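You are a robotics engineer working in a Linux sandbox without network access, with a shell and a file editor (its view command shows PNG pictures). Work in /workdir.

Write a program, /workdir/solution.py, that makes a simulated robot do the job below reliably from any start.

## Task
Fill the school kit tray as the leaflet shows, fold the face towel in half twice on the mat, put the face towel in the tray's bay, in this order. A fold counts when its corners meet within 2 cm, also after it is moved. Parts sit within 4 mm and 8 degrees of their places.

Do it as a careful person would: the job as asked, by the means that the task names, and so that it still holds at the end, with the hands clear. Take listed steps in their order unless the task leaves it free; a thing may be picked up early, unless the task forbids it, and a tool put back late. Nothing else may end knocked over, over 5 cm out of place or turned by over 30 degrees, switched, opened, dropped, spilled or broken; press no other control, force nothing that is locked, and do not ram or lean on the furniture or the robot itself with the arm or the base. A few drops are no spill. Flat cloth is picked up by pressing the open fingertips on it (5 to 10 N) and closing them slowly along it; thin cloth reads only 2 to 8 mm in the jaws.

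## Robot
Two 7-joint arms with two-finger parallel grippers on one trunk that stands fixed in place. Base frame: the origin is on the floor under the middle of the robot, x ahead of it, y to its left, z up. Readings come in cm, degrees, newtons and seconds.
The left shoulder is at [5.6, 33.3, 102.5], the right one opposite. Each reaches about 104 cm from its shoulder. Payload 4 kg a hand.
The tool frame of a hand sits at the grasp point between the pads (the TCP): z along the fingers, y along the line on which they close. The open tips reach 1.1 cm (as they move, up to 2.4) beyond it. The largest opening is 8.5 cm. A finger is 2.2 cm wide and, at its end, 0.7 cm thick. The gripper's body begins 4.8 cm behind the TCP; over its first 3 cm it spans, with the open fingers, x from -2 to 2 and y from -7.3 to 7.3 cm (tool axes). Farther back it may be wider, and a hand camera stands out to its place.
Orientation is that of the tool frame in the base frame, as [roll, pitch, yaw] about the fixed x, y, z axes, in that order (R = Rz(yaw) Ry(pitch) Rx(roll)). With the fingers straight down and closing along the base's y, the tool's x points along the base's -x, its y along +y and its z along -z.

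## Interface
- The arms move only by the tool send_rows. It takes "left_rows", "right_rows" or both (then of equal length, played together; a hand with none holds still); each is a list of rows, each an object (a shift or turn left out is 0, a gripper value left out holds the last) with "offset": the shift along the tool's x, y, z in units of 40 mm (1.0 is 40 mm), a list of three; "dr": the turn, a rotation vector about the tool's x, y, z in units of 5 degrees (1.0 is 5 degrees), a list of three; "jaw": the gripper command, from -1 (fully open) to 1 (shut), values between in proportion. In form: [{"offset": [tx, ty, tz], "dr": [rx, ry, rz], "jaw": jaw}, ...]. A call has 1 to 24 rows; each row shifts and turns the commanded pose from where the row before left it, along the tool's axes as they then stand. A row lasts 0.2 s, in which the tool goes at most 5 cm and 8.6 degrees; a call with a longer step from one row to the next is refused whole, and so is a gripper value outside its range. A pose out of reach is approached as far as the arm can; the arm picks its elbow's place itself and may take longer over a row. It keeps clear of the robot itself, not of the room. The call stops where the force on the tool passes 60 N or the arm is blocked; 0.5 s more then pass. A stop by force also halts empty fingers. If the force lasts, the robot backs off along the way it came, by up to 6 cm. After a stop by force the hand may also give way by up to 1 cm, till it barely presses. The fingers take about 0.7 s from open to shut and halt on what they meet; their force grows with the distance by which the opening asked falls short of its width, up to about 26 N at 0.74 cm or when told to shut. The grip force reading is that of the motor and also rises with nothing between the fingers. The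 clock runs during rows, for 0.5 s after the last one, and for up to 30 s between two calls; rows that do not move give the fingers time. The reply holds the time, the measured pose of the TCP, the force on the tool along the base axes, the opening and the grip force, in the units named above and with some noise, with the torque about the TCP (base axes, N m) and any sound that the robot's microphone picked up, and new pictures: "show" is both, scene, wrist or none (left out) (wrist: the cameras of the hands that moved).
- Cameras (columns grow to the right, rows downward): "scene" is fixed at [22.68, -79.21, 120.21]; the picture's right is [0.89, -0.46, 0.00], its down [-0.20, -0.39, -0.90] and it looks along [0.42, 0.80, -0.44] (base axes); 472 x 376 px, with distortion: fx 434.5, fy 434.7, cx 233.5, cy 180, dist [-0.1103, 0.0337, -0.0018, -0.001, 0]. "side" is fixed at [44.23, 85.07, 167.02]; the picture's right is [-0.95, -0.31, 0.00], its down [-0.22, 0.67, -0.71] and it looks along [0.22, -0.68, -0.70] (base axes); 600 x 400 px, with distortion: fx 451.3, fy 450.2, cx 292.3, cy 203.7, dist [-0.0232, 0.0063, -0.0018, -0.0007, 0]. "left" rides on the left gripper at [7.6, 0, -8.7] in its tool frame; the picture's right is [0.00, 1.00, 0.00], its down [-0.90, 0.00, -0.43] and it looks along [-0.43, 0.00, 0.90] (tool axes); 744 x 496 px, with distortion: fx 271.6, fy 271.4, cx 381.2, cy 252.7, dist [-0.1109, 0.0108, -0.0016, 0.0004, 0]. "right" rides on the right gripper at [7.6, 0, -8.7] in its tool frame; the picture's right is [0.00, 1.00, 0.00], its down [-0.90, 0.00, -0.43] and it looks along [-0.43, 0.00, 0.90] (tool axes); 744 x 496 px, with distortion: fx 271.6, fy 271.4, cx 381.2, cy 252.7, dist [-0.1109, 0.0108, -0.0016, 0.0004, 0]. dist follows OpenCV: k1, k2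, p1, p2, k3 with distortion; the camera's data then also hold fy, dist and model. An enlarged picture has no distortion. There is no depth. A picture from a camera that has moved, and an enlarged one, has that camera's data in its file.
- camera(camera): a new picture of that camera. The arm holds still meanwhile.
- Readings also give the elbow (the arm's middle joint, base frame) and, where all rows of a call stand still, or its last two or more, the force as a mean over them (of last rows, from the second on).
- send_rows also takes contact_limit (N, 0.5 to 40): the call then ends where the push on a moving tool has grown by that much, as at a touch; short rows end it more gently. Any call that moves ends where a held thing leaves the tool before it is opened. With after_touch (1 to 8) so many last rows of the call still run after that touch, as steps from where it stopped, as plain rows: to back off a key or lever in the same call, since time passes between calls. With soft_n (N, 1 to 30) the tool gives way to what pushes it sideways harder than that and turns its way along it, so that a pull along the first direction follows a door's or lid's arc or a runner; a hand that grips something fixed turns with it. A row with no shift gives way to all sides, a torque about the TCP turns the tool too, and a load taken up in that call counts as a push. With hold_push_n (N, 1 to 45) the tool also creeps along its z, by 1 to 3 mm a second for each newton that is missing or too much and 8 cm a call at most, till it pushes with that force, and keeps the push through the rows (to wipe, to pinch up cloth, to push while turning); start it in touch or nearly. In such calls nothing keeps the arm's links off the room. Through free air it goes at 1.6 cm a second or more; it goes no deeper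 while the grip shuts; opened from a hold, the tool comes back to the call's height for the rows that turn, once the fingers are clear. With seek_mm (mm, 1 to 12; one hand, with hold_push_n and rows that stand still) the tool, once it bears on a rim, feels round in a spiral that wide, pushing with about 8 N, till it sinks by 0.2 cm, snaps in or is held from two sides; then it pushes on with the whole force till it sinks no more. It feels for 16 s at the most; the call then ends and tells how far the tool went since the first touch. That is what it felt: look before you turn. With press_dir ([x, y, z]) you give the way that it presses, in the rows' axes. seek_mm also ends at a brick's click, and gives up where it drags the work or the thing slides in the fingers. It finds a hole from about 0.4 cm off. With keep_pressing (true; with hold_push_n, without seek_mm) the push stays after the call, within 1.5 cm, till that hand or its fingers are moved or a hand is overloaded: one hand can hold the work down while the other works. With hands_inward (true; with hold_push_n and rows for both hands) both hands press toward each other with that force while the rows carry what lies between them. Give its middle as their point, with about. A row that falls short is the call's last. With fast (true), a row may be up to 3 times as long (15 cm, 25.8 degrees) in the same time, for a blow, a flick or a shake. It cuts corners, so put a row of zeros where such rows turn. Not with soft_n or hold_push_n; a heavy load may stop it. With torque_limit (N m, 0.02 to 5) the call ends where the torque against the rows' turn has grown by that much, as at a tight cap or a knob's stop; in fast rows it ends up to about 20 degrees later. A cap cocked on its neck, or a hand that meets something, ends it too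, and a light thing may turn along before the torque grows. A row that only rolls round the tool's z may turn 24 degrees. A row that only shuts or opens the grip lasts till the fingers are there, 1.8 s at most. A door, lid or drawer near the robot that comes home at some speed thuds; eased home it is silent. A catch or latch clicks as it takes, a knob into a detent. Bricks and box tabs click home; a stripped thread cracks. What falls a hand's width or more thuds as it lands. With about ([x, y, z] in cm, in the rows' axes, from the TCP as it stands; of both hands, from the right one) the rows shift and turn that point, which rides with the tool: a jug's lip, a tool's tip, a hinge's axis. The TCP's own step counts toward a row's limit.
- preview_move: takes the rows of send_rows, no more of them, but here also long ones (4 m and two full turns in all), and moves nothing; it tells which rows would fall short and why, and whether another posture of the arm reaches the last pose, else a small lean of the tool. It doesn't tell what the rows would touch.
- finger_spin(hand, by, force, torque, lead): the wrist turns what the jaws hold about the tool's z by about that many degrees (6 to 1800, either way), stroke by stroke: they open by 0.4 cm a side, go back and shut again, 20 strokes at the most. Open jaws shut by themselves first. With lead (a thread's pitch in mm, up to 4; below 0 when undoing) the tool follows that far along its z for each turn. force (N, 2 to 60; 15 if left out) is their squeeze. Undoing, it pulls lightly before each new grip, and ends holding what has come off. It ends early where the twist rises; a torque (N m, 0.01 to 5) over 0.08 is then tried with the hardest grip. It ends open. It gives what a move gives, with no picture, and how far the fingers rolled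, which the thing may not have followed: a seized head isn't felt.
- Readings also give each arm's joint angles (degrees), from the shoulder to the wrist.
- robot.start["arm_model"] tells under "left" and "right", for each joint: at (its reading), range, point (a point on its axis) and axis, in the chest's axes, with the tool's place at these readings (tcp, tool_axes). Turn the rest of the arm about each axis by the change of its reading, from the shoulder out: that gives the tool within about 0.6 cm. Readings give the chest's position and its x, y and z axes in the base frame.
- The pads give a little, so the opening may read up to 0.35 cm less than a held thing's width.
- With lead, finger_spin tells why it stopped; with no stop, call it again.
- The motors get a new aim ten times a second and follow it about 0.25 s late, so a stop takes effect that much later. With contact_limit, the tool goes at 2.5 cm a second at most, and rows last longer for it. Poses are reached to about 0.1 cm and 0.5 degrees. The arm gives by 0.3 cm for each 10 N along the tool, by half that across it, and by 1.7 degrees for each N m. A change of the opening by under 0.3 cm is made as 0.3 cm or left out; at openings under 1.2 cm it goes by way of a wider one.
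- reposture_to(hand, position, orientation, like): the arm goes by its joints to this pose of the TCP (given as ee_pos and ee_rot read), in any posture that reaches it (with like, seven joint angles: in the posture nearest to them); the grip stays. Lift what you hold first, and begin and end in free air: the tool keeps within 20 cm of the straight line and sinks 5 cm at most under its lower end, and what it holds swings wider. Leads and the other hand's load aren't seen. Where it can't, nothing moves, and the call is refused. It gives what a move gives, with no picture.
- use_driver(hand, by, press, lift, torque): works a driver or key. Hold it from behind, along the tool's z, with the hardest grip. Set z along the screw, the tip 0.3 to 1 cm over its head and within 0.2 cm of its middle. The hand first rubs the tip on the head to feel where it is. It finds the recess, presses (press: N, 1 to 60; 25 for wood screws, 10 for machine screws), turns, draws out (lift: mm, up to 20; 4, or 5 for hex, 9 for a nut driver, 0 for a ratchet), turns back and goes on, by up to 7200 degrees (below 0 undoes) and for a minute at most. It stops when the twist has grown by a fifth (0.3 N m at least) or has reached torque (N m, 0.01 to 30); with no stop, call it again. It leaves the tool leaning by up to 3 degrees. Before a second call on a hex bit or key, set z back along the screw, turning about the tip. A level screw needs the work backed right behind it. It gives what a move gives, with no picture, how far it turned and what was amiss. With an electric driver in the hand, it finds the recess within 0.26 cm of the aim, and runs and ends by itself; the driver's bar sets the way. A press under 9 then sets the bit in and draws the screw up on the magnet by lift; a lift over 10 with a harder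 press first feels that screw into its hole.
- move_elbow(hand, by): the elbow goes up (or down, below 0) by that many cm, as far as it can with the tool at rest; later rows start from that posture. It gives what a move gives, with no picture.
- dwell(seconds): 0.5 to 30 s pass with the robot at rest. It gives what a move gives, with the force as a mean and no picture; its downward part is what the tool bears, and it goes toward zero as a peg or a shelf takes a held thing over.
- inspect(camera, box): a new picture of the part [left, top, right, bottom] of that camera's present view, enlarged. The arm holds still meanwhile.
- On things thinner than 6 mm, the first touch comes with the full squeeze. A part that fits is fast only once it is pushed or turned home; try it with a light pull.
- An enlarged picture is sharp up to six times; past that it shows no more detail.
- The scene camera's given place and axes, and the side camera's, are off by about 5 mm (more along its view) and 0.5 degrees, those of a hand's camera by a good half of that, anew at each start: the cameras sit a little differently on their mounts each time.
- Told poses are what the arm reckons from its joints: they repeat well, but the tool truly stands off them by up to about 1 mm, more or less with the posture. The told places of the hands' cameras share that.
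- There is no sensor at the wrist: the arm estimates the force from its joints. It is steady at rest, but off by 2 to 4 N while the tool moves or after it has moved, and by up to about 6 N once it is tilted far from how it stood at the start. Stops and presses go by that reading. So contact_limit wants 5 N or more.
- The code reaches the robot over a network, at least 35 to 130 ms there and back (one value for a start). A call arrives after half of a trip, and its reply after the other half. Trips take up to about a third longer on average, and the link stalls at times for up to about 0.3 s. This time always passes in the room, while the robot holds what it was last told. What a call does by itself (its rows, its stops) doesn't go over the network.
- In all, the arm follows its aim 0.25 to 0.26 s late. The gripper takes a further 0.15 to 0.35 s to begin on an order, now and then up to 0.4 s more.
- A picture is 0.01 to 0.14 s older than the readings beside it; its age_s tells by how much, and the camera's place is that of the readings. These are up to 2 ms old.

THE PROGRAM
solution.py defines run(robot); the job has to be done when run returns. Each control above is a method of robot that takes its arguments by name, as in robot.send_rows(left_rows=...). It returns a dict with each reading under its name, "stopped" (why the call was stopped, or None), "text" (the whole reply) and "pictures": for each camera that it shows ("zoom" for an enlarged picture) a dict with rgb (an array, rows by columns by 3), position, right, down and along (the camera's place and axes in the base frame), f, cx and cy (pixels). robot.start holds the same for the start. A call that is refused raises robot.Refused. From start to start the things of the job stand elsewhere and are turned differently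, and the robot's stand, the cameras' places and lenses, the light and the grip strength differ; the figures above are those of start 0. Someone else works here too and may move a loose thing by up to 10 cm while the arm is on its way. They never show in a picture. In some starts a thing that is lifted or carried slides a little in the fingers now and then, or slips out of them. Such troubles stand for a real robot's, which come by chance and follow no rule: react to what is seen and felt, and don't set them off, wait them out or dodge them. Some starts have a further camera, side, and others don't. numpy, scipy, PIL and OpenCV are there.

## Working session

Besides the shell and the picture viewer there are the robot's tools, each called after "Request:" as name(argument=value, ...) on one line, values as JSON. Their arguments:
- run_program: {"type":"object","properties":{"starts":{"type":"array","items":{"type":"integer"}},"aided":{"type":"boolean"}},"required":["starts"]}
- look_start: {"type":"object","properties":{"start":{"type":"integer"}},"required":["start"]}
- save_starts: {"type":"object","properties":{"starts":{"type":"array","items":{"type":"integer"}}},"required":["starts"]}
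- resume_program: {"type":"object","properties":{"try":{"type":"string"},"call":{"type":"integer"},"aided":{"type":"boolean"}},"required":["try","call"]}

Start 0 reads:
time: 0.0
left_ee_pos: [37.81, 68.07, 100.9]
left_ee_rot: [-180.0, -0.1, -179.9]
left_contact_force: [0.0, 0.0, 0.0]
left_torque: [0.0, 0.0, 0.0]
left_grip_width: 8.52
left_grip_force: 0.1
left_joint angles: [-49.4, 24.3, -2.2, 82.4, 1.0, 73.4, -133.0]
left_elbow: [16.81, 46.51, 140.9]
right_ee_pos: [42.01, -18.69, 107.58]
right_ee_rot: [179.8, 0.1, 180.0]
right_contact_force: [0.0, 0.0, 0.0]
right_torque: [0.0, 0.0, 0.0]
right_grip_width: 8.52
right_grip_force: 0.0
right_joint angles: [-16.1, 16.2, -49.7, 88.1, 12.4, 81.3, 145.7]
right_elbow: [16.6, -36.9, 143.01]
chest position: [-0.01, -0.0, 102.47]
chest axes: [[1.0, 0.0, 0.0], [0.0, 1.0, 0.0], [0.0, 0.0, 1.0]]
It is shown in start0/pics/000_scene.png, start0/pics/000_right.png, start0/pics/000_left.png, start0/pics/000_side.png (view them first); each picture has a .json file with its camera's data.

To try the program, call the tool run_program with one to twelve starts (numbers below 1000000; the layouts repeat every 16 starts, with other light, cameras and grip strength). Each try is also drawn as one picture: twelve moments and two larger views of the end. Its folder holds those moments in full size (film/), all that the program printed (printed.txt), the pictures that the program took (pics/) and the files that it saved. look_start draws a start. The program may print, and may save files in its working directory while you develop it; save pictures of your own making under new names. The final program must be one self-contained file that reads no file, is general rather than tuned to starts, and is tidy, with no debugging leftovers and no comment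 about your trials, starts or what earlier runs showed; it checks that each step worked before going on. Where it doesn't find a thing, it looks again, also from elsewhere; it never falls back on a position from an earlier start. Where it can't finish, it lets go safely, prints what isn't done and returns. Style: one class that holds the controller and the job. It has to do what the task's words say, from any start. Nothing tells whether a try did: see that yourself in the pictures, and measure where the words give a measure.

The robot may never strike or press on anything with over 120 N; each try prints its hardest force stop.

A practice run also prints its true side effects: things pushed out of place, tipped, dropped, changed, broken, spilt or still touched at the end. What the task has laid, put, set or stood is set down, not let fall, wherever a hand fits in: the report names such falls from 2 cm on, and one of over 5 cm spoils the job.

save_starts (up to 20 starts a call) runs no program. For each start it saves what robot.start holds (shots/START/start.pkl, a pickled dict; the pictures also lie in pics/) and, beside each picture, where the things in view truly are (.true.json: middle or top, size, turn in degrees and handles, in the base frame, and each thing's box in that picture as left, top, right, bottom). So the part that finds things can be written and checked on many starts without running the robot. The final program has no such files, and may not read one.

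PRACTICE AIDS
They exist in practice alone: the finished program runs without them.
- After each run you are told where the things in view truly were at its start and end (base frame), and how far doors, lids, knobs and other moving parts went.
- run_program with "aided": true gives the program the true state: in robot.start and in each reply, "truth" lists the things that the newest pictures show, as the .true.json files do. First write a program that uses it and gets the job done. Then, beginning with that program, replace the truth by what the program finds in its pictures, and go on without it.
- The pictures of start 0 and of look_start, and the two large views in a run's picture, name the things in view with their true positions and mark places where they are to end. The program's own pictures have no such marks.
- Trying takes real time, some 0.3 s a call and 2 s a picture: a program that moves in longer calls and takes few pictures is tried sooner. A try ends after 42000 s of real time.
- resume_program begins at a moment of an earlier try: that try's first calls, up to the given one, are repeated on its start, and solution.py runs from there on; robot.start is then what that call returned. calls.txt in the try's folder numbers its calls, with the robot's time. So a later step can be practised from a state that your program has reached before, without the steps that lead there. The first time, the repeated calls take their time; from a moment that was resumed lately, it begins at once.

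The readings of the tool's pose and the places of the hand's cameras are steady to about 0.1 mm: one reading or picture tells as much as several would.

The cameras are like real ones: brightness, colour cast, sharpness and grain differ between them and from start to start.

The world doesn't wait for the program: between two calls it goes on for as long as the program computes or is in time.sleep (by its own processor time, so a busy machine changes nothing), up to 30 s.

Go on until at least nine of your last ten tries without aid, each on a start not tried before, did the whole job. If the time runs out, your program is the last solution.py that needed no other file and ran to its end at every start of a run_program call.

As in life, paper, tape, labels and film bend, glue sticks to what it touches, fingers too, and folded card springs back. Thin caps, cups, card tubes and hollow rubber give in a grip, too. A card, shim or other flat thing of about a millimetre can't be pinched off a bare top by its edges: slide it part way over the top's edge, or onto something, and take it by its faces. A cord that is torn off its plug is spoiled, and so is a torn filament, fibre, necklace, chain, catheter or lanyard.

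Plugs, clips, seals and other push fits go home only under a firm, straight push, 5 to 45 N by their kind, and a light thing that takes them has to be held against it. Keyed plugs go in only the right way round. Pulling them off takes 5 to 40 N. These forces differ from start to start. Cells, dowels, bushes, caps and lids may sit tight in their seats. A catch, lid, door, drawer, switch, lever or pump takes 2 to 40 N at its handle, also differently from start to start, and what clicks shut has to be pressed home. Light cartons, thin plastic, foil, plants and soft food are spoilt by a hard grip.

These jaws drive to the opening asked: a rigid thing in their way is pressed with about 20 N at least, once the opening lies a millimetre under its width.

```bash
cd /workdir; ls -laR . | head -50; cat start0/pics/*.json; nproc; python3 -c "import cv2, scipy, numpy; print(cv2.__version__, scipy.__version__, numpy.__version__)"
```

```text
.:
total 16
drwxr-xr-x  4 agent agent 4096 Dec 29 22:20 .
drwxr-xr-x 22 root  root  4096 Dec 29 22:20 ..
drwxr-xr-x  2 agent agent 4096 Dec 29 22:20 pics
drwxr-xr-x  3 agent agent 4096 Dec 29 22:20 start0

./pics:
total 8
drwxr-xr-x 2 agent agent 4096 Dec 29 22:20 .
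drwxr-xr-x 4 agent agent 4096 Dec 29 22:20 ..

./start0:
total 12
drwxr-xr-x 3 agent agent 4096 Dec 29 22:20 .
drwxr-xr-x 4 agent agent 4096 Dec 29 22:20 ..
drwxr-xr-x 2 agent agent 4096 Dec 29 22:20 pics

./start0/pics:
total 1620
drwxr-xr-x 2 agent agent   4096 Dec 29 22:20 .
drwxr-xr-x 3 agent agent   4096 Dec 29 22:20 ..
-rw-r--r-- 1 agent agent    272 Jan  1  1970 000_left.json
-rw-r--r-- 1 agent agent 487238 Jan  1  1970 000_left.png
-rw-r--r-- 1 agent agent    273 Jan  1  1970 000_right.json
-rw-r--r-- 1 agent agent 494062 Jan  1  1970 000_right.png
-rw-r--r-- 1 agent agent    275 Jan  1  1970 000_scene.json
-rw-r--r-- 1 agent agent 262597 Jan  1  1970 000_scene.png
-rw-r--r-- 1 agent agent    275 Jan  1  1970 000_side.json
-rw-r--r-- 1 agent agent 382044 Jan  1  1970 000_side.png
{"position": [30.18, 68.07, 109.54], "right": [0.0005, 1.0, -0.001], "down": [0.9026, -0.0001, 0.4304], "along": [0.4304, -0.001, -0.9026], "f": 271.6, "cx": 381.2, "cy": 252.7, "fy": 271.4, "dist": [-0.1109, 0.0108, -0.0016, 0.0004, 0], "model": "radial", "age_s": 0.116}{"position": [34.34, -18.78, 116.22], "right": [0.0013, 1.0, 0.0016], "down": [0.9011, -0.0019, 0.4336], "along": [0.4337, 0.0009, -0.9011], "f": 271.6, "cx": 381.2, "cy": 252.7, "fy": 271.4, "dist": [-0.1109, 0.0108, -0.0016, 0.0004, 0], "model": "radial", "age_s": 0.118}{"position": [22.68, -79.21, 120.21], "right": [0.8865, -0.4627, 0.0], "down": [-0.2017, -0.3865, -0.8999], "along": [0.4164, 0.7978, -0.436], "f": 434.5, "cx": 233.5, "cy": 180.0, "fy": 434.7, "dist": [-0.1103, 0.0337, -0.0018, -0.001, 0], "model": "radial", "age_s": 0.126}{"position": [44.23, 85.07, 167.02], "right": [-0.951, -0.3093, 0.0], "down": [-0.2168, 0.6667, -0.7131], "along": [0.2205, -0.6782, -0.701], "f": 451.3, "cx": 292.3, "cy": 203.7, "fy":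 450.2, "dist": [-0.0232, 0.0063, -0.0018, -0.0007, 0], "model": "radial", "age_s": 0.123}2
4.12.0 1.16.1 2.3.5
```

View /workdir/start0/pics/000_scene.png

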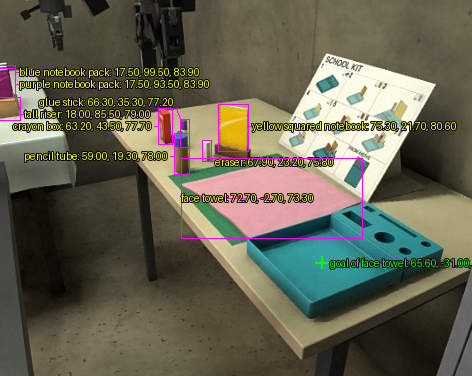

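View /workdir/start0/pics/000_right.png

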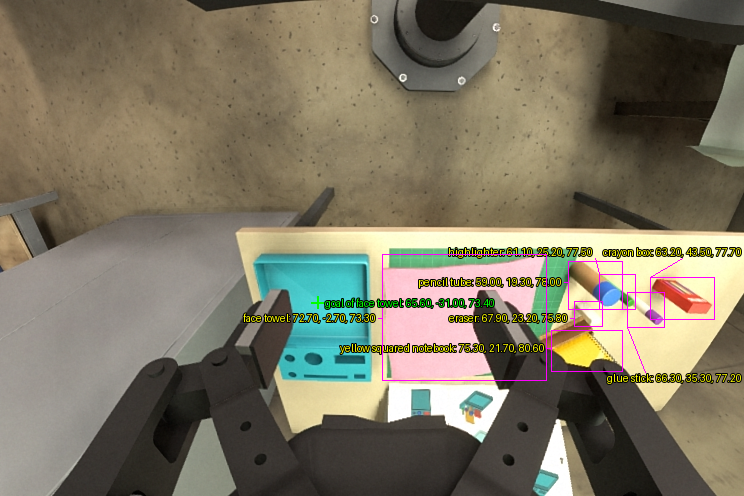

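View /workdir/start0/pics/000_left.png

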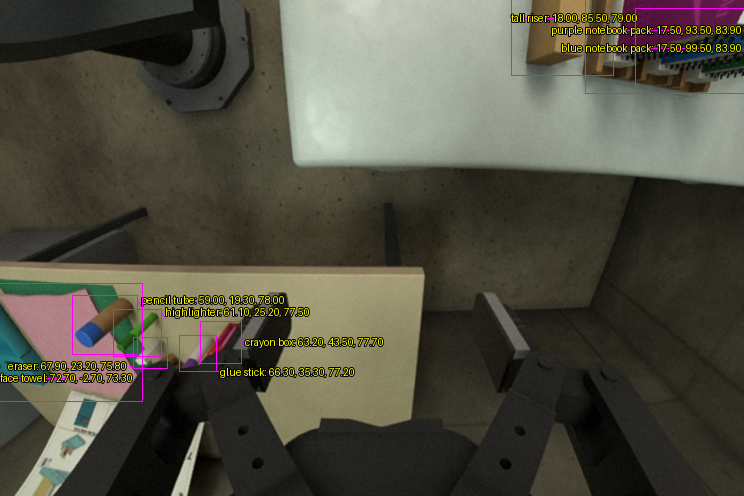

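View /workdir/start0/pics/000_side.png

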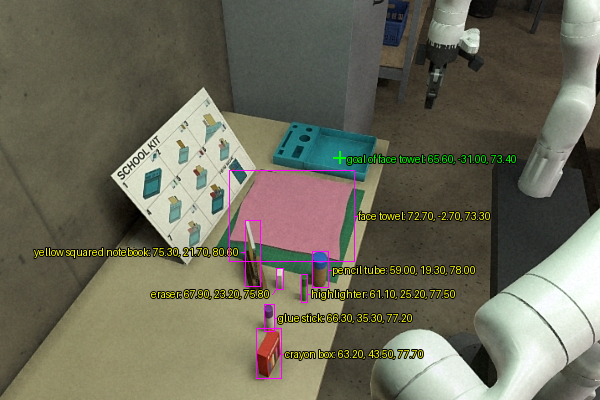

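Request:
save_starts(starts=[0,1,2,3,4,5,6,7,8,9,10,11,12,13,14,15])

```text
shots/0: start.pkl, pics/000_scene.true.json, pics/000_right.true.json, pics/000_left.true.json, pics/000_side.true.json
shots/1: start.pkl, pics/000_scene.true.json, pics/000_right.true.json, pics/000_left.true.json, pics/000_side.true.json
shots/2: start.pkl, pics/000_scene.true.json, pics/000_right.true.json, pics/000_left.true.json, pics/000_side.true.json
shots/3: start.pkl, pics/000_scene.true.json, pics/000_right.true.json, pics/000_left.true.json, pics/000_side.true.json
shots/4: start.pkl, pics/000_scene.true.json, pics/000_right.true.json, pics/000_left.true.json, pics/000_side.true.json
shots/5: start.pkl, pics/000_scene.true.json, pics/000_right.true.json, pics/000_left.true.json, pics/000_side.true.json
shots/6: start.pkl, pics/000_scene.true.json, pics/000_right.true.json, pics/000_left.true.json, pics/000_side.true.json
shots/7: start.pkl, pics/000_scene.true.json, pics/000_right.true.json, pics/000_left.true.json, pics/000_side.true.json
shots/8: start.pkl, pics/000_scene.true.json, pics/000_right.true.json, pics/000_left.true.json, pics/000_side.true.json
shots/9: start.pkl, pics/000_scene.true.json, pics/000_right.true.json, pics/000_left.true.json, pics/000_side.true.json
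shots/10: start.pkl, pics/000_scene.true.json, pics/000_right.true.json, pics/000_left.true.json, pics/000_side.true.json
shots/11: start.pkl, pics/000_scene.true.json, pics/000_right.true.json, pics/000_left.true.json, pics/000_side.true.json
shots/12: start.pkl, pics/000_scene.true.json, pics/000_right.true.json, pics/000_left.true.json, pics/000_side.true.json
shots/13: start.pkl, pics/000_scene.true.json, pics/000_right.true.json, pics/000_left.true.json, pics/000_side.true.json
shots/14: start.pkl, pics/000_scene.true.json, pics/000_right.true.json, pics/000_left.true.json, pics/000_side.true.json
shots/15: start.pkl, pics/000_scene.true.json, pics/000_right.true.json, pics/000_left.true.json, pics/000_side.true.json
```

```bash
cd /workdir; ls shots/0 shots/0/pics; cat shots/0/pics/000_side.true.json; echo; cat shots/0/pics/000_right.true.json; python3 -c "
import pickle
d=pickle.load(open('shots/0/start.pkl','rb'))
for k,v in d.items():
    if k=='pictures':
        for c,p in v.items(): print(c,{a:(b if a!='rgb' else b.shape) for a,b in p.items()})
    else: print(k,':',v)
"
```

```text
shots/0:
pics
start.pkl

shots/0/pics:
000_left.json
000_left.png
000_left.true.json
000_right.json
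000_right.png
000_right.true.json
000_scene.json
000_scene.png
000_scene.true.json
000_side.json
000_side.png
000_side.true.json
{"time_s": 0.0, "things": [{"name": "crayon box", "centre": [63.2, 43.5, 77.7], "size": [6.1, 2.3, 9.5], "yaw": 84.0, "tilt": 0, "foot_top_z": [73.0, 82.5], "box": [256, 328, 281, 378]}, {"name": "yellow squared notebook", "centre": [75.3, 21.7, 80.6], "size": [9.4, 14.6, 0.7], "yaw": -58.0, "tilt": 90, "foot_top_z": [73.3, 87.9], "box": [245, 220, 260, 286]}, {"name": "eraser", "centre": [67.9, 23.2, 75.8], "size": [2.2, 1.3, 5.6], "yaw": -79.0, "tilt": 0, "foot_top_z": [73.0, 78.6], "box": [276, 268, 283, 289]}, {"name": "pencil tube", "centre": [59.0, 19.3, 78.0], "size": [3.6, 3.6, 10.0], "yaw": -161.0, "tilt": 0, "foot_top_z": [73.0, 83.0], "box": [312, 251, 328, 287]}, {"name": "glue stick", "centre": [66.3, 35.3, 77.2], "size": [2.0, 2.0, 8.5], "yaw": -83.0, "tilt": 0, "foot_top_z": [73.0, 81.5], "box": [264, 304, 274, 331]}, {"name": "highlighter", "centre": [61.1, 25.2, 77.5], "size": [1.6, 1.6, 9.0], "yaw": -78.0, "tilt": 0, "foot_top_z": [73.0, 82.0], "box": [301, 274, 307, 302]}, {"name": "face towel", "centre": [72.7, -2.7, 73.3], "corners": [[85.9, 13.8, 73.6], [55.6, 11.4, 73.3], [58.6, -18.7, 73.4], [88.8, -16.3, 73.3]], "top_z": 73.6, "own_corners": [[55.6, 11.4, 73.3], [58.6, -18.7, 73.4], [88.8, -16.3, 73.3], [85.9, 13.8, 73.6]], "lies_open": 1.0, "box": [229, 170, 354, 261]}, {"name": "mat", "top": [71.6, 0.5, 73.0], "size": [36.0, 34.0], "yaw": -90.0}, {"name": "tray's bay", "top": [65.6, -31.0, 73.4], "size": [19.2, 19.2], "yaw": -90.0}, {"name": "tall riser", "centre": [18.0, 85.5, 79.0], "size": [10.1, 3.0, 6.0], "yaw": 0.0, "tilt": 0, "foot_top_z": [76.0, 82.0]}, {"name": "purple notebook pack", "centre": [17.5, 93.5, 83.9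], "size": [10.0, 3.0, 14.7], "yaw": 0.0, "tilt": 0, "foot_top_z": [76.6, 91.3]}, {"name": "blue notebook pack", "centre": [17.5, 99.5, 83.9], "size": [10.0, 3.0, 14.7], "yaw": 0.0, "tilt": 0, "foot_top_z": [76.6, 91.3]}]}
{"time_s": 0.0, "things": [{"name": "crayon box", "centre": [63.2, 43.5, 77.7], "size": [6.1, 2.3, 9.5], "yaw": 84.0, "tilt": 0, "foot_top_z": [73.0, 82.5], "box": [650, 277, 714, 319]}, {"name": "yellow squared notebook", "centre": [75.3, 21.7, 80.6], "size": [9.4, 14.6, 0.7], "yaw": -58.0, "tilt": 90, "foot_top_z": [73.3, 87.9], "box": [551, 330, 622, 371]}, {"name": "eraser", "centre": [67.9, 23.2, 75.8], "size": [2.2, 1.3, 5.6], "yaw": -79.0, "tilt": 0, "foot_top_z": [73.0, 78.6], "box": [574, 301, 602, 326]}, {"name": "pencil tube", "centre": [59.0, 19.3, 78.0], "size": [3.6, 3.6, 10.0], "yaw": -161.0, "tilt": 0, "foot_top_z": [73.0, 83.0], "box": [568, 261, 622, 309]}, {"name": "glue stick", "centre": [66.3, 35.3, 77.2], "size": [2.0, 2.0, 8.5], "yaw": -83.0, "tilt": 0, "foot_top_z": [73.0, 81.5], "box": [627, 292, 664, 327]}, {"name": "highlighter", "centre": [61.1, 25.2, 77.5], "size": [1.6, 1.6, 9.0], "yaw": -78.0, "tilt": 0, "foot_top_z": [73.0, 82.0], "box": [599, 274, 635, 309]}, {"name": "face towel", "centre": [72.7, -2.7, 73.3], "corners": [[85.9, 13.8, 73.6], [55.6, 11.4, 73.3], [58.6, -18.7, 73.4], [88.8, -16.3, 73.3]], "top_z": 73.6, "own_corners": [[55.6, 11.4, 73.3], [58.6, -18.7, 73.4], [88.8, -16.3, 73.3], [85.9, 13.8, 73.6]], "lies_open": 1.0, "box": [382, 254, 546, 380]}, {"name": "mat", "top": [71.6, 0.5, 73.0], "size": [36.0, 34.0], "yaw": -90.0}, {"name": "tray's bay", "top": [65.6, -31.0, 73.4], "size": [19.2, 19.2], "yaw": -90.0}, {"name": "tall riser", "centre": [18.0, 85.5, 79.0], "size": [10.1, 3.0, 6.0], "yaw": 0.0, "tilt":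 0, "foot_top_z": [76.0, 82.0]}, {"name": "purple notebook pack", "centre": [17.5, 93.5, 83.9], "size": [10.0, 3.0, 14.7], "yaw": 0.0, "tilt": 0, "foot_top_z": [76.6, 91.3]}, {"name": "blue notebook pack", "centre": [17.5, 99.5, 83.9], "size": [10.0, 3.0, 14.7], "yaw": 0.0, "tilt": 0, "foot_top_z": [76.6, 91.3]}]}stopped : None
text : time: 0.0
left_ee_pos: [37.81, 68.07, 100.9]
left_ee_rot: [-180.0, -0.1, -179.9]
left_contact_force: [0.0, 0.0, 0.0]
left_torque: [0.0, 0.0, 0.0]
left_grip_width: 8.52
left_grip_force: 0.1
left_joint angles: [-49.4, 24.3, -2.2, 82.4, 1.0, 73.4, -133.0]
left_elbow: [16.81, 46.51, 140.9]
right_ee_pos: [42.01, -18.69, 107.58]
right_ee_rot: [179.8, 0.1, 180.0]
right_contact_force: [0.0, 0.0, 0.0]
right_torque: [0.0, 0.0, 0.0]
right_grip_width: 8.52
right_grip_force: 0.0
right_joint angles: [-16.1, 16.2, -49.7, 88.1, 12.4, 81.3, 145.7]
right_elbow: [16.6, -36.9, 143.01]
chest position: [-0.01, -0.0, 102.47]
chest axes: [[1.0, 0.0, 0.0], [0.0, 1.0, 0.0], [0.0, 0.0, 1.0]]
time : 0.0
left_ee_pos : [37.81, 68.07, 100.9]
left_ee_rot : [-180.0, -0.1, -179.9]
left_contact_force : [0.0, 0.0, 0.0]
left_torque : [0.0, 0.0, 0.0]
left_grip_width : 8.52
left_grip_force : 0.1
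left_joint angles : [-49.4, 24.3, -2.2, 82.4, 1.0, 73.4, -133.0]
left_elbow : [16.81, 46.51, 140.9]
right_ee_pos : [42.01, -18.69, 107.58]
right_ee_rot : [179.8, 0.1, 180.0]
right_contact_force : [0.0, 0.0, 0.0]
right_torque : [0.0, 0.0, 0.0]
right_grip_width : 8.52
right_grip_force : 0.0
right_joint angles : [-16.1, 16.2, -49.7, 88.1, 12.4, 81.3, 145.7]
right_elbow : [16.6, -36.9, 143.01]
chest position : [-0.01, -0.0, 102.47]
chest axes : [[1.0, 0.0, 0.0], [0.0, 1.0, 0.0], [0.0, 0.0, 1.0]]
scene {'position': array([ 22.68, -79.21, 120.21]), 'right': array([ 0.8865, -0.4627,  0.    ]), 'down': array([-0.2017, -0.3865, -0.8999]), 'along': array([ 0.4164,  0.7978, -0.436 ]), 'f': 434.5, 'cx': 233.5, 'cy': 180.0, 'fy': 434.7, 'dist': array([-0.1103,  0.0337, -0.0018, -0.001 ,  0.    ]), 'model': 'radial', 'age_s': 0.126, 'rgb': (376, 472, 3)}
right {'position': array([ 34.34, -18.78, 116.22]), 'right': array([0.0013, 1.    , 0.0016]), 'down': array([ 0.9011, -0.0019,  0.4336]), 'along': array([ 4.337e-01,  9.000e-04, -9.011e-01]), 'f': 271.6, 'cx': 381.2, 'cy': 252.7, 'fy': 271.4, 'dist': array([-0.1109,  0.0108, -0.0016,  0.0004,  0.    ]), 'model': 'radial', 'age_s': 0.118, 'rgb': (496, 744, 3)}
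left {'position': array([ 30.18,  68.07, 109.54]), 'right': array([ 5.e-04,  1.e+00, -1.e-03]), 'down': array([ 9.026e-01, -1.000e-04,  4.304e-01]), 'along': array([ 0.4304, -0.001 , -0.9026]), 'f': 271.6, 'cx': 381.2, 'cy': 252.7, 'fy': 271.4, 'dist': array([-0.1109,  0.0108, -0.0016,  0.0004,  0.    ]), 'model': 'radial', 'age_s': 0.116, 'rgb': (496, 744, 3)}
side {'position': array([ 44.23,  85.07, 167.02]), 'right': array([-0.951 , -0.3093,  0.    ]), 'down': array([-0.2168,  0.6667, -0.7131]), 'along': array([ 0.2205, -0.6782, -0.701 ]), 'f': 451.3, 'cx': 292.3, 'cy': 203.7, 'fy': 450.2, 'dist': array([-0.0232,  0.0063, -0.0018, -0.0007,  0.    ]), 'model': 'radial', 'age_s': 0.123, 'rgb': (400, 600, 3)}
arm_model : {'left': {'at': [-49.36, 24.26, -2.22, 82.4, 1.01, 73.39, -133.02], 'range': [[-175.0, 175.0], [-126.0, 126.0], [-175.0, 175.0], [2.0, 145.0], [-175.0, 175.0], [-117.0, 117.0], [-175.0, 175.0]], 'point': [[6.0, 33.0, -12.84], [5.59, 33.35, 0.0], [10.74, 40.32, 19.18], [16.84, 46.45, 38.37], [30.91, 60.64, 32.41], [37.83, 68.06, 29.38], [37.83, 68.05, 12.63]], 'axis': [[0.0, 0.0, -1.0], [-0.7589, 0.6512, 0.0], [0.2676, 0.3118, 0.9117], [-0.7353, 0.6776, -0.0159], [0.6526, 0.7015, -0.2864], [-0.732, 0.6813, 0.0009], [-0.001, 0.0002, -1.0]], 'slides': [False, False, False, False, False, False, False], 'tcp': [37.82, 68.06, -1.57], 'tool_axes': [[-1.0, -0.0013, 0.001], [-0.0013, 1.0, 0.0002], [-0.001, 0.0002, -1.0]]}, 'right': {'at': [-16.1, 16.17, -49.71, 88.06, 12.35, 81.31, 145.72], 'range': [[-175.0, 175.0], [-126.0, 126.0], [-175.0, 175.0], [2.0, 145.0], [-175.0, 175.0], [-117.0, 117.0], [-175.0, 175.0]], 'point': [[6.0, -33.0, -12.84], [5.85, -33.52, 0.0], [11.3, -35.75, 20.21], [16.6, -36.85, 40.55], [33.29, -24.7, 37.61], [41.93, -18.78, 36.05], [41.96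, -18.72, 19.3]], 'axis': [[0.0, 0.0, 1.0], [0.2773, 0.9608, 0.0], [-0.2675, 0.0772, -0.9605], [-0.5246, 0.8244, 0.2124], [-0.8168, -0.5578, 0.1474], [-0.5638, 0.8259, 0.0009], [-0.0025, -0.0028, 1.0]], 'slides': [False, False, False, False, False, False, False], 'tcp': [42.0, -18.68, 5.1], 'tool_axes': [[-1.0, -0.0007, -0.0025], [-0.0007, 1.0, 0.0028], [0.0025, 0.0028, -1.0]]}}
```

```bash
cd /workdir; cat > dump.py <<'E'
import json,glob,pickle,sys
for s in map(int,sys.argv[1:]):
    d=pickle.load(open(f'shots/{s}/start.pkl','rb'))
    T={}
    for f in glob.glob(f'shots/{s}/pics/*.true.json'):
        for t in json.load(open(f))['things']: T[t['name']]=t
    print('=====',s,list(d['pictures']),'L',d['left_ee_pos'],d['left_ee_rot'],'R',d['right_ee_pos'],d['right_ee_rot'],'chest',d['chest position'],'scene',d['pictures']['scene']['position'])
    for n,t in T.items():
        print('  ',n,{k:v for k,v in t.items() if k not in('name','box','own_corners','lies_open')})
E
python3 dump.py 1 2 3 4 5 6 7 8 | tr -d "'" | sed 's/, /,/g'
```

```text
===== 1 [scene,right,left,side] L [39.93,66.06,102.42] [180.0,0.0,180.0] R [44.07,-13.05,107.23] [180.0,0.0,180.0] chest [-0.01,0.01,102.48] scene [-23.85 -92.87 131.03]
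   crayon box {centre: [75.8,33.5,77.7],size: [6.1,2.3,9.5],yaw: -37.0,tilt: 0,foot_top_z: [73.0,82.5]}
   yellow squared notebook {centre: [75.5,17.6,80.6],size: [9.4,14.6,0.7],yaw: -102.0,tilt: 90,foot_top_z: [73.3,87.9]}
   eraser {centre: [65.7,31.4,75.8],size: [2.2,1.3,5.6],yaw: -125.0,tilt: 0,foot_top_z: [73.0,78.6]}
   pencil tube {centre: [63.0,19.2,78.0],size: [3.6,3.6,10.0],yaw: -68.0,tilt: 0,foot_top_z: [73.0,83.0]}
   glue stick {centre: [69.6,28.6,77.2],size: [2.0,2.0,8.5],yaw: -91.0,tilt: 0,foot_top_z: [73.0,81.5]}
   highlighter {centre: [66.8,36.1,77.5],size: [1.6,1.6,9.0],yaw: -115.0,tilt: 0,foot_top_z: [73.0,82.0]}
   face towel {centre: [72.4,-8.8,73.3],corners: [[86.2,7.1,73.6],[55.9,6.0,73.3],[57.6,-24.2,73.4],[88.0,-23.0,73.3]],top_z: 73.6}
   mat {top: [71.6,-4.5,73.0],size: [36.0,34.0],yaw: -90.0}
   trays bay {top: [65.6,-36.0,73.4],size: [19.2,19.2],yaw: -90.0}
   tall riser {centre: [18.0,80.5,79.0],size: [10.1,3.0,6.0],yaw: 0.0,tilt: 0,foot_top_z: [76.0,82.0]}
   purple notebook pack {centre: [17.5,88.5,83.9],size: [10.0,3.0,14.7],yaw: 0.0,tilt: 0,foot_top_z: [76.6,91.3]}
   blue notebook pack {centre: [17.5,94.5,83.9],size: [10.0,3.0,14.7],yaw: 0.0,tilt: 0,foot_top_z: [76.6,91.3]}
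===== 2 [scene,right,left,side] L [16.81,66.24,105.57] [-180.0,0.0,179.9] R [37.64,0.17,107.64] [180.0,0.0,-180.0] chest [0.01,-0.01,102.47] scene [ 98.03 -32.76 122.16]
   crayon box {centre: [32.7,72.0,77.7],size: [6.1,2.3,9.5],yaw: 179.0,tilt: 0,foot_top_z: [73.0,82.5]}
   yellow squared notebook {centre: [51.5,68.9,80.6],size: [9.4,14.6,0.7],yaw: -42.0,tilt: 90,foot_top_z: [73.3,87.9]}
   eraser {centre: [28.1,68.3,75.8],size: [2.2,1.3,5.6],yaw: -66.0,tilt: 0,foot_top_z: [73.0,78.6]}
   pencil tube {centre: [36.0,51.7,78.0],size: [3.6,3.6,10.0],yaw: -53.0,tilt: 0,foot_top_z: [73.0,83.0]}
   glue stick {centre: [25.9,58.4,77.2],size: [2.0,2.0,8.5],yaw: -82.0,tilt: 0,foot_top_z: [73.0,81.5]}
   highlighter {centre: [30.2,62.4,77.5],size: [1.6,1.6,9.0],yaw: -19.0,tilt: 0,foot_top_z: [73.0,82.0]}
   face towel {centre: [55.1,44.1,73.3],corners: [[53.8,64.8,74.0],[32.9,43.3,73.3],[55.1,22.8,73.4],[76.1,44.7,73.3]],top_z: 74.0}
   mat {top: [57.4,43.9,73.0],size: [36.0,34.0],yaw: -45.0}
   trays bay {top: [75.4,17.4,73.4],size: [19.2,19.2],yaw: -45.0}
===== 3 [scene,right,left,side] L [49.92,21.51,105.98] [-180.0,0.1,180.0] R [41.03,-20.72,108.16] [-180.0,0.0,-180.0] chest [-0.0,-0.01,102.5] scene [-20.43 -85.98 130.83]
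   crayon box {centre: [65.9,22.9,77.7],size: [6.1,2.3,9.5],yaw: -142.0,tilt: 0,foot_top_z: [73.0,82.5]}
   yellow squared notebook {centre: [84.7,19.8,80.6],size: [9.4,14.6,0.7],yaw: -121.0,tilt: 90,foot_top_z: [73.3,87.9]}
   eraser {centre: [76.1,23.3,75.8],size: [2.2,1.3,5.6],yaw: -97.0,tilt: 0,foot_top_z: [73.0,78.6]}
   pencil tube {centre: [64.7,15.3,78.0],size: [3.6,3.6,10.0],yaw: -20.0,tilt: 0,foot_top_z: [73.0,83.0]}
   glue stick {centre: [67.1,31.4,77.2],size: [2.0,2.0,8.5],yaw: -101.0,tilt: 0,foot_top_z: [73.0,81.5]}
   highlighter {centre: [55.4,26.0,77.5],size: [1.6,1.6,9.0],yaw: -110.0,tilt: 0,foot_top_z: [73.0,82.0]}
   face towel {centre: [72.0,-6.9,73.3],corners: [[58.3,10.6,73.3],[54.7,-19.4,73.4],[84.8,-23.7,73.3],[88.4,6.3,73.6]],top_z: 73.6}
   mat {top: [71.6,-4.5,73.0],size: [36.0,34.0],yaw: -90.0}
   trays bay {top: [65.6,-36.0,73.4],size: [19.2,19.2],yaw: -90.0}
===== 4 [scene,right,left,side] L [51.64,28.64,103.9] [180.0,0.1,180.0] R [52.84,-12.35,101.04] [179.9,-0.2,-180.0] chest [0.01,0.01,102.48] scene [  2.55  68.8  120.5 ]
   crayon box {centre: [75.8,25.6,77.7],size: [6.1,2.3,9.5],yaw: 145.0,tilt: 0,foot_top_z: [73.0,82.5]}
   yellow squared notebook {centre: [73.8,36.3,80.6],size: [9.4,14.6,0.7],yaw: -117.0,tilt: 90,foot_top_z: [73.3,87.9]}
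   eraser {centre: [61.7,43.8,75.8],size: [2.2,1.3,5.6],yaw: -84.0,tilt: 0,foot_top_z: [73.0,78.6]}
   pencil tube {centre: [64.0,33.7,78.0],size: [3.6,3.6,10.0],yaw: -138.0,tilt: 0,foot_top_z: [73.0,83.0]}
   glue stick {centre: [65.6,40.4,77.2],size: [2.0,2.0,8.5],yaw: -79.0,tilt: 0,foot_top_z: [73.0,81.5]}
   highlighter {centre: [67.6,47.4,77.5],size: [1.6,1.6,9.0],yaw: -79.0,tilt: 0,foot_top_z: [73.0,82.0]}
   face towel {centre: [70.9,3.6,73.3],corners: [[83.3,20.6,73.6],[53.2,17.0,73.3],[57.5,-13.0,73.4],[87.6,-9.2,73.3]],top_z: 73.6}
   mat {top: [71.6,5.5,73.0],size: [36.0,34.0],yaw: -90.0}
   trays bay {top: [65.6,-26.0,73.4],size: [19.2,19.2],yaw: -90.0}
   kit tray {centre: [70.6,-26.0,74.7],size: [20.0,30.0,3.5],yaw: -90.0,tilt: 0,foot_top_z: [73.0,76.5]}
   notebook stand {centre: [73.8,36.3,74.6],size: [10.6,4.4,3.3],yaw: -117.0,tilt: 0,foot_top_z: [73.0,76.3]}
===== 5 [scene,right,left,side] L [32.06,72.38,102.03] [180.0,0.0,180.0] R [52.61,-13.65,99.24] [-179.9,0.1,179.9] chest [0.01,-0.0,102.47] scene [  23.54 -111.44  116.08]
   crayon box {centre: [75.2,49.1,77.7],size: [6.1,2.3,9.5],yaw: -162.0,tilt: 0,foot_top_z: [73.0,82.5]}
   yellow squared notebook {centre: [70.4,36.2,80.6],size: [9.4,14.6,0.7],yaw: -109.0,tilt: 90,foot_top_z: [73.3,87.9]}
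   eraser {centre: [61.9,45.5,75.8],size: [2.2,1.3,5.6],yaw: -98.0,tilt: 0,foot_top_z: [73.0,78.6]}
   pencil tube {centre: [59.9,54.2,78.0],size: [3.6,3.6,10.0],yaw: 66.0,tilt: 0,foot_top_z: [73.0,83.0]}
   glue stick {centre: [66.1,44.6,77.2],size: [2.0,2.0,8.5],yaw: -92.0,tilt: 0,foot_top_z: [73.0,81.5]}
   highlighter {centre: [69.6,49.3,77.5],size: [1.6,1.6,9.0],yaw: -86.0,tilt: 0,foot_top_z: [73.0,82.0]}
   face towel {centre: [71.3,8.2,73.3],corners: [[86.0,23.3,73.6],[55.7,24.0,73.3],[55.6,-6.3,73.4],[86.0,-6.9,73.3]],top_z: 73.6}
   mat {top: [71.6,10.5,73.0],size: [36.0,34.0],yaw: -90.0}
   trays bay {top: [65.6,-21.0,73.4],size: [19.2,19.2],yaw: -90.0}
   kit tray {centre: [70.6,-21.0,74.7],size: [20.0,30.0,3.5],yaw: -90.0,tilt: 0,foot_top_z: [73.0,76.5]}
   tall riser {centre: [4.0,95.5,79.0],size: [10.1,3.0,6.0],yaw: 0.0,tilt: 0,foot_top_z: [76.0,82.0]}
   purple notebook pack {centre: [17.5,103.5,83.9],size: [10.0,3.0,14.7],yaw: 0.0,tilt: 0,foot_top_z: [76.6,91.3]}
   blue notebook pack {centre: [17.5,109.5,83.9],size: [10.0,3.0,14.7],yaw: 0.0,tilt: 0,foot_top_z: [76.6,91.3]}
===== 6 [scene,right,left,side] L [20.77,78.16,100.12] [-180.0,0.0,-180.0] R [37.49,2.97,100.76] [180.0,0.0,180.0] chest [-0.02,-0.02,102.46] scene [-30.69  83.04 126.78]
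   crayon box {centre: [53.0,69.4,77.7],size: [6.1,2.3,9.5],yaw: 141.0,tilt: 0,foot_top_z: [73.0,82.5]}
   yellow squared notebook {centre: [40.1,57.7,80.6],size: [9.4,14.6,0.7],yaw: -25.0,tilt: 90,foot_top_z: [73.3,87.9]}
   eraser {centre: [37.1,71.1,75.8],size: [2.2,1.3,5.6],yaw: -19.0,tilt: 0,foot_top_z: [73.0,78.6]}
   pencil tube {centre: [18.7,75.2,78.0],size: [3.6,3.6,10.0],yaw: 155.0,tilt: 0,foot_top_z: [73.0,83.0]}
   glue stick {centre: [27.8,58.9,77.2],size: [2.0,2.0,8.5],yaw: -82.0,tilt: 0,foot_top_z: [73.0,81.5]}
   highlighter {centre: [26.6,66.8,77.5],size: [1.6,1.6,9.0],yaw: -57.0,tilt: 0,foot_top_z: [73.0,82.0]}
   face towel {centre: [58.3,46.2,73.3],corners: [[36.1,46.6,73.3],[57.2,24.9,73.4],[79.4,45.5,73.3],[58.4,67.2,73.6]],top_z: 73.6}
   mat {top: [57.3,43.9,73.0],size: [36.0,34.0],yaw: -45.0}
   trays bay {top: [75.4,17.4,73.4],size: [19.2,19.2],yaw: -45.0}
   notebook stand {centre: [40.1,57.7,74.6],size: [10.6,4.4,3.3],yaw: -25.0,tilt: 0,foot_top_z: [73.0,76.3]}
===== 7 [scene,right,left,side] L [20.71,78.17,103.31] [-180.0,0.0,-179.9] R [37.49,3.66,103.59] [180.0,0.0,-180.0] chest [-0.0,-0.01,102.47] scene [ 83.32 -76.38 135.76]
   crayon box {centre: [37.3,51.1,77.7],size: [6.1,2.3,9.5],yaw: 96.0,tilt: 0,foot_top_z: [73.0,82.5]}
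   yellow squared notebook {centre: [45.6,67.7,80.6],size: [9.4,14.6,0.7],yaw: -8.0,tilt: 90,foot_top_z: [73.3,87.9]}
   eraser {centre: [30.1,75.1,75.8],size: [2.2,1.3,5.6],yaw: -47.0,tilt: 0,foot_top_z: [73.0,78.6]}
   pencil tube {centre: [32.7,61.6,78.0],size: [3.6,3.6,10.0],yaw: -121.0,tilt: 0,foot_top_z: [73.0,83.0]}
   glue stick {centre: [24.0,54.2,77.2],size: [2.0,2.0,8.5],yaw: -35.0,tilt: 0,foot_top_z: [73.0,81.5]}
   highlighter {centre: [25.8,71.3,77.5],size: [1.6,1.6,9.0],yaw: -47.0,tilt: 0,foot_top_z: [73.0,82.0]}
   face towel {centre: [58.2,41.9,73.3],corners: [[55.2,62.7,73.6],[36.3,39.0,73.3],[60.3,20.6,73.4],[79.2,44.4,73.3]],top_z: 73.6}
   mat {top: [57.3,43.9,73.0],size: [36.0,34.0],yaw: -45.0}
   trays bay {top: [75.4,17.4,73.4],size: [19.2,19.2],yaw: -45.0}
   notebook stand {centre: [45.6,67.7,74.6],size: [10.6,4.4,3.3],yaw: -8.0,tilt: 0,foot_top_z: [73.0,76.3]}
===== 8 [scene,right,left,side] L [48.45,24.67,106.69] [179.9,0.0,-180.0] R [42.17,-18.23,108.09] [-180.0,0.0,-179.8] chest [0.0,0.01,102.48] scene [  6.14  65.63 128.75]
   crayon box {centre: [63.8,20.7,77.7],size: [6.1,2.3,9.5],yaw: 142.0,tilt: 0,foot_top_z: [73.0,82.5]}
   yellow squared notebook {centre: [71.6,23.4,80.6],size: [9.4,14.6,0.7],yaw: -82.0,tilt: 90,foot_top_z: [73.3,87.9]}
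   eraser {centre: [77.5,32.2,75.8],size: [2.2,1.3,5.6],yaw: -125.0,tilt: 0,foot_top_z: [73.0,78.6]}
   pencil tube {centre: [57.6,45.5,78.0],size: [3.6,3.6,10.0],yaw: 17.0,tilt: 0,foot_top_z: [73.0,83.0]}
   glue stick {centre: [64.4,26.9,77.2],size: [2.0,2.0,8.5],yaw: -89.0,tilt: 0,foot_top_z: [73.0,81.5]}
   highlighter {centre: [61.2,32.6,77.5],size: [1.6,1.6,9.0],yaw: -94.0,tilt: 0,foot_top_z: [73.0,82.0]}
   face towel {centre: [71.2,-1.7,73.3],corners: [[82.5,16.1,73.6],[52.7,10.5,73.3],[58.9,-19.1,73.4],[88.7,-13.4,73.6]],top_z: 73.6}
   mat {top: [71.6,0.5,73.0],size: [36.0,34.0],yaw: -90.0}
   trays bay {top: [65.6,-31.0,73.4],size: [19.2,19.2],yaw: -90.0}
   notebook stand {centre: [71.6,23.4,74.6],size: [10.6,4.4,3.3],yaw: -82.0,tilt: 0,foot_top_z: [73.0,76.3]}
```

```bash
cd /workdir; mkdir -p v; python3 -c "
import pickle,cv2,numpy as np
for cam,nc in (('scene',4),('right',4),('left',4)):
    ims=[]
    for s in range(16):
        d=pickle.load(open(f'shots/{s}/start.pkl','rb'))
        im=d['pictures'][cam]['rgb'][:,:,::-1].copy()
        im=cv2.resize(im,(480,360) if cam=='scene' else (496,330),interpolation=cv2.INTER_AREA)
        cv2.putText(im,str(s),(5,25),0,0.9,(0,255,255),2)
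        ims.append(im)
    cv2.imwrite(f'v/all_{cam}.png',np.vstack([np.hstack(ims[i:i+nc]) for i in range(0,16,nc)]))
"
```

```text
(no output)
```

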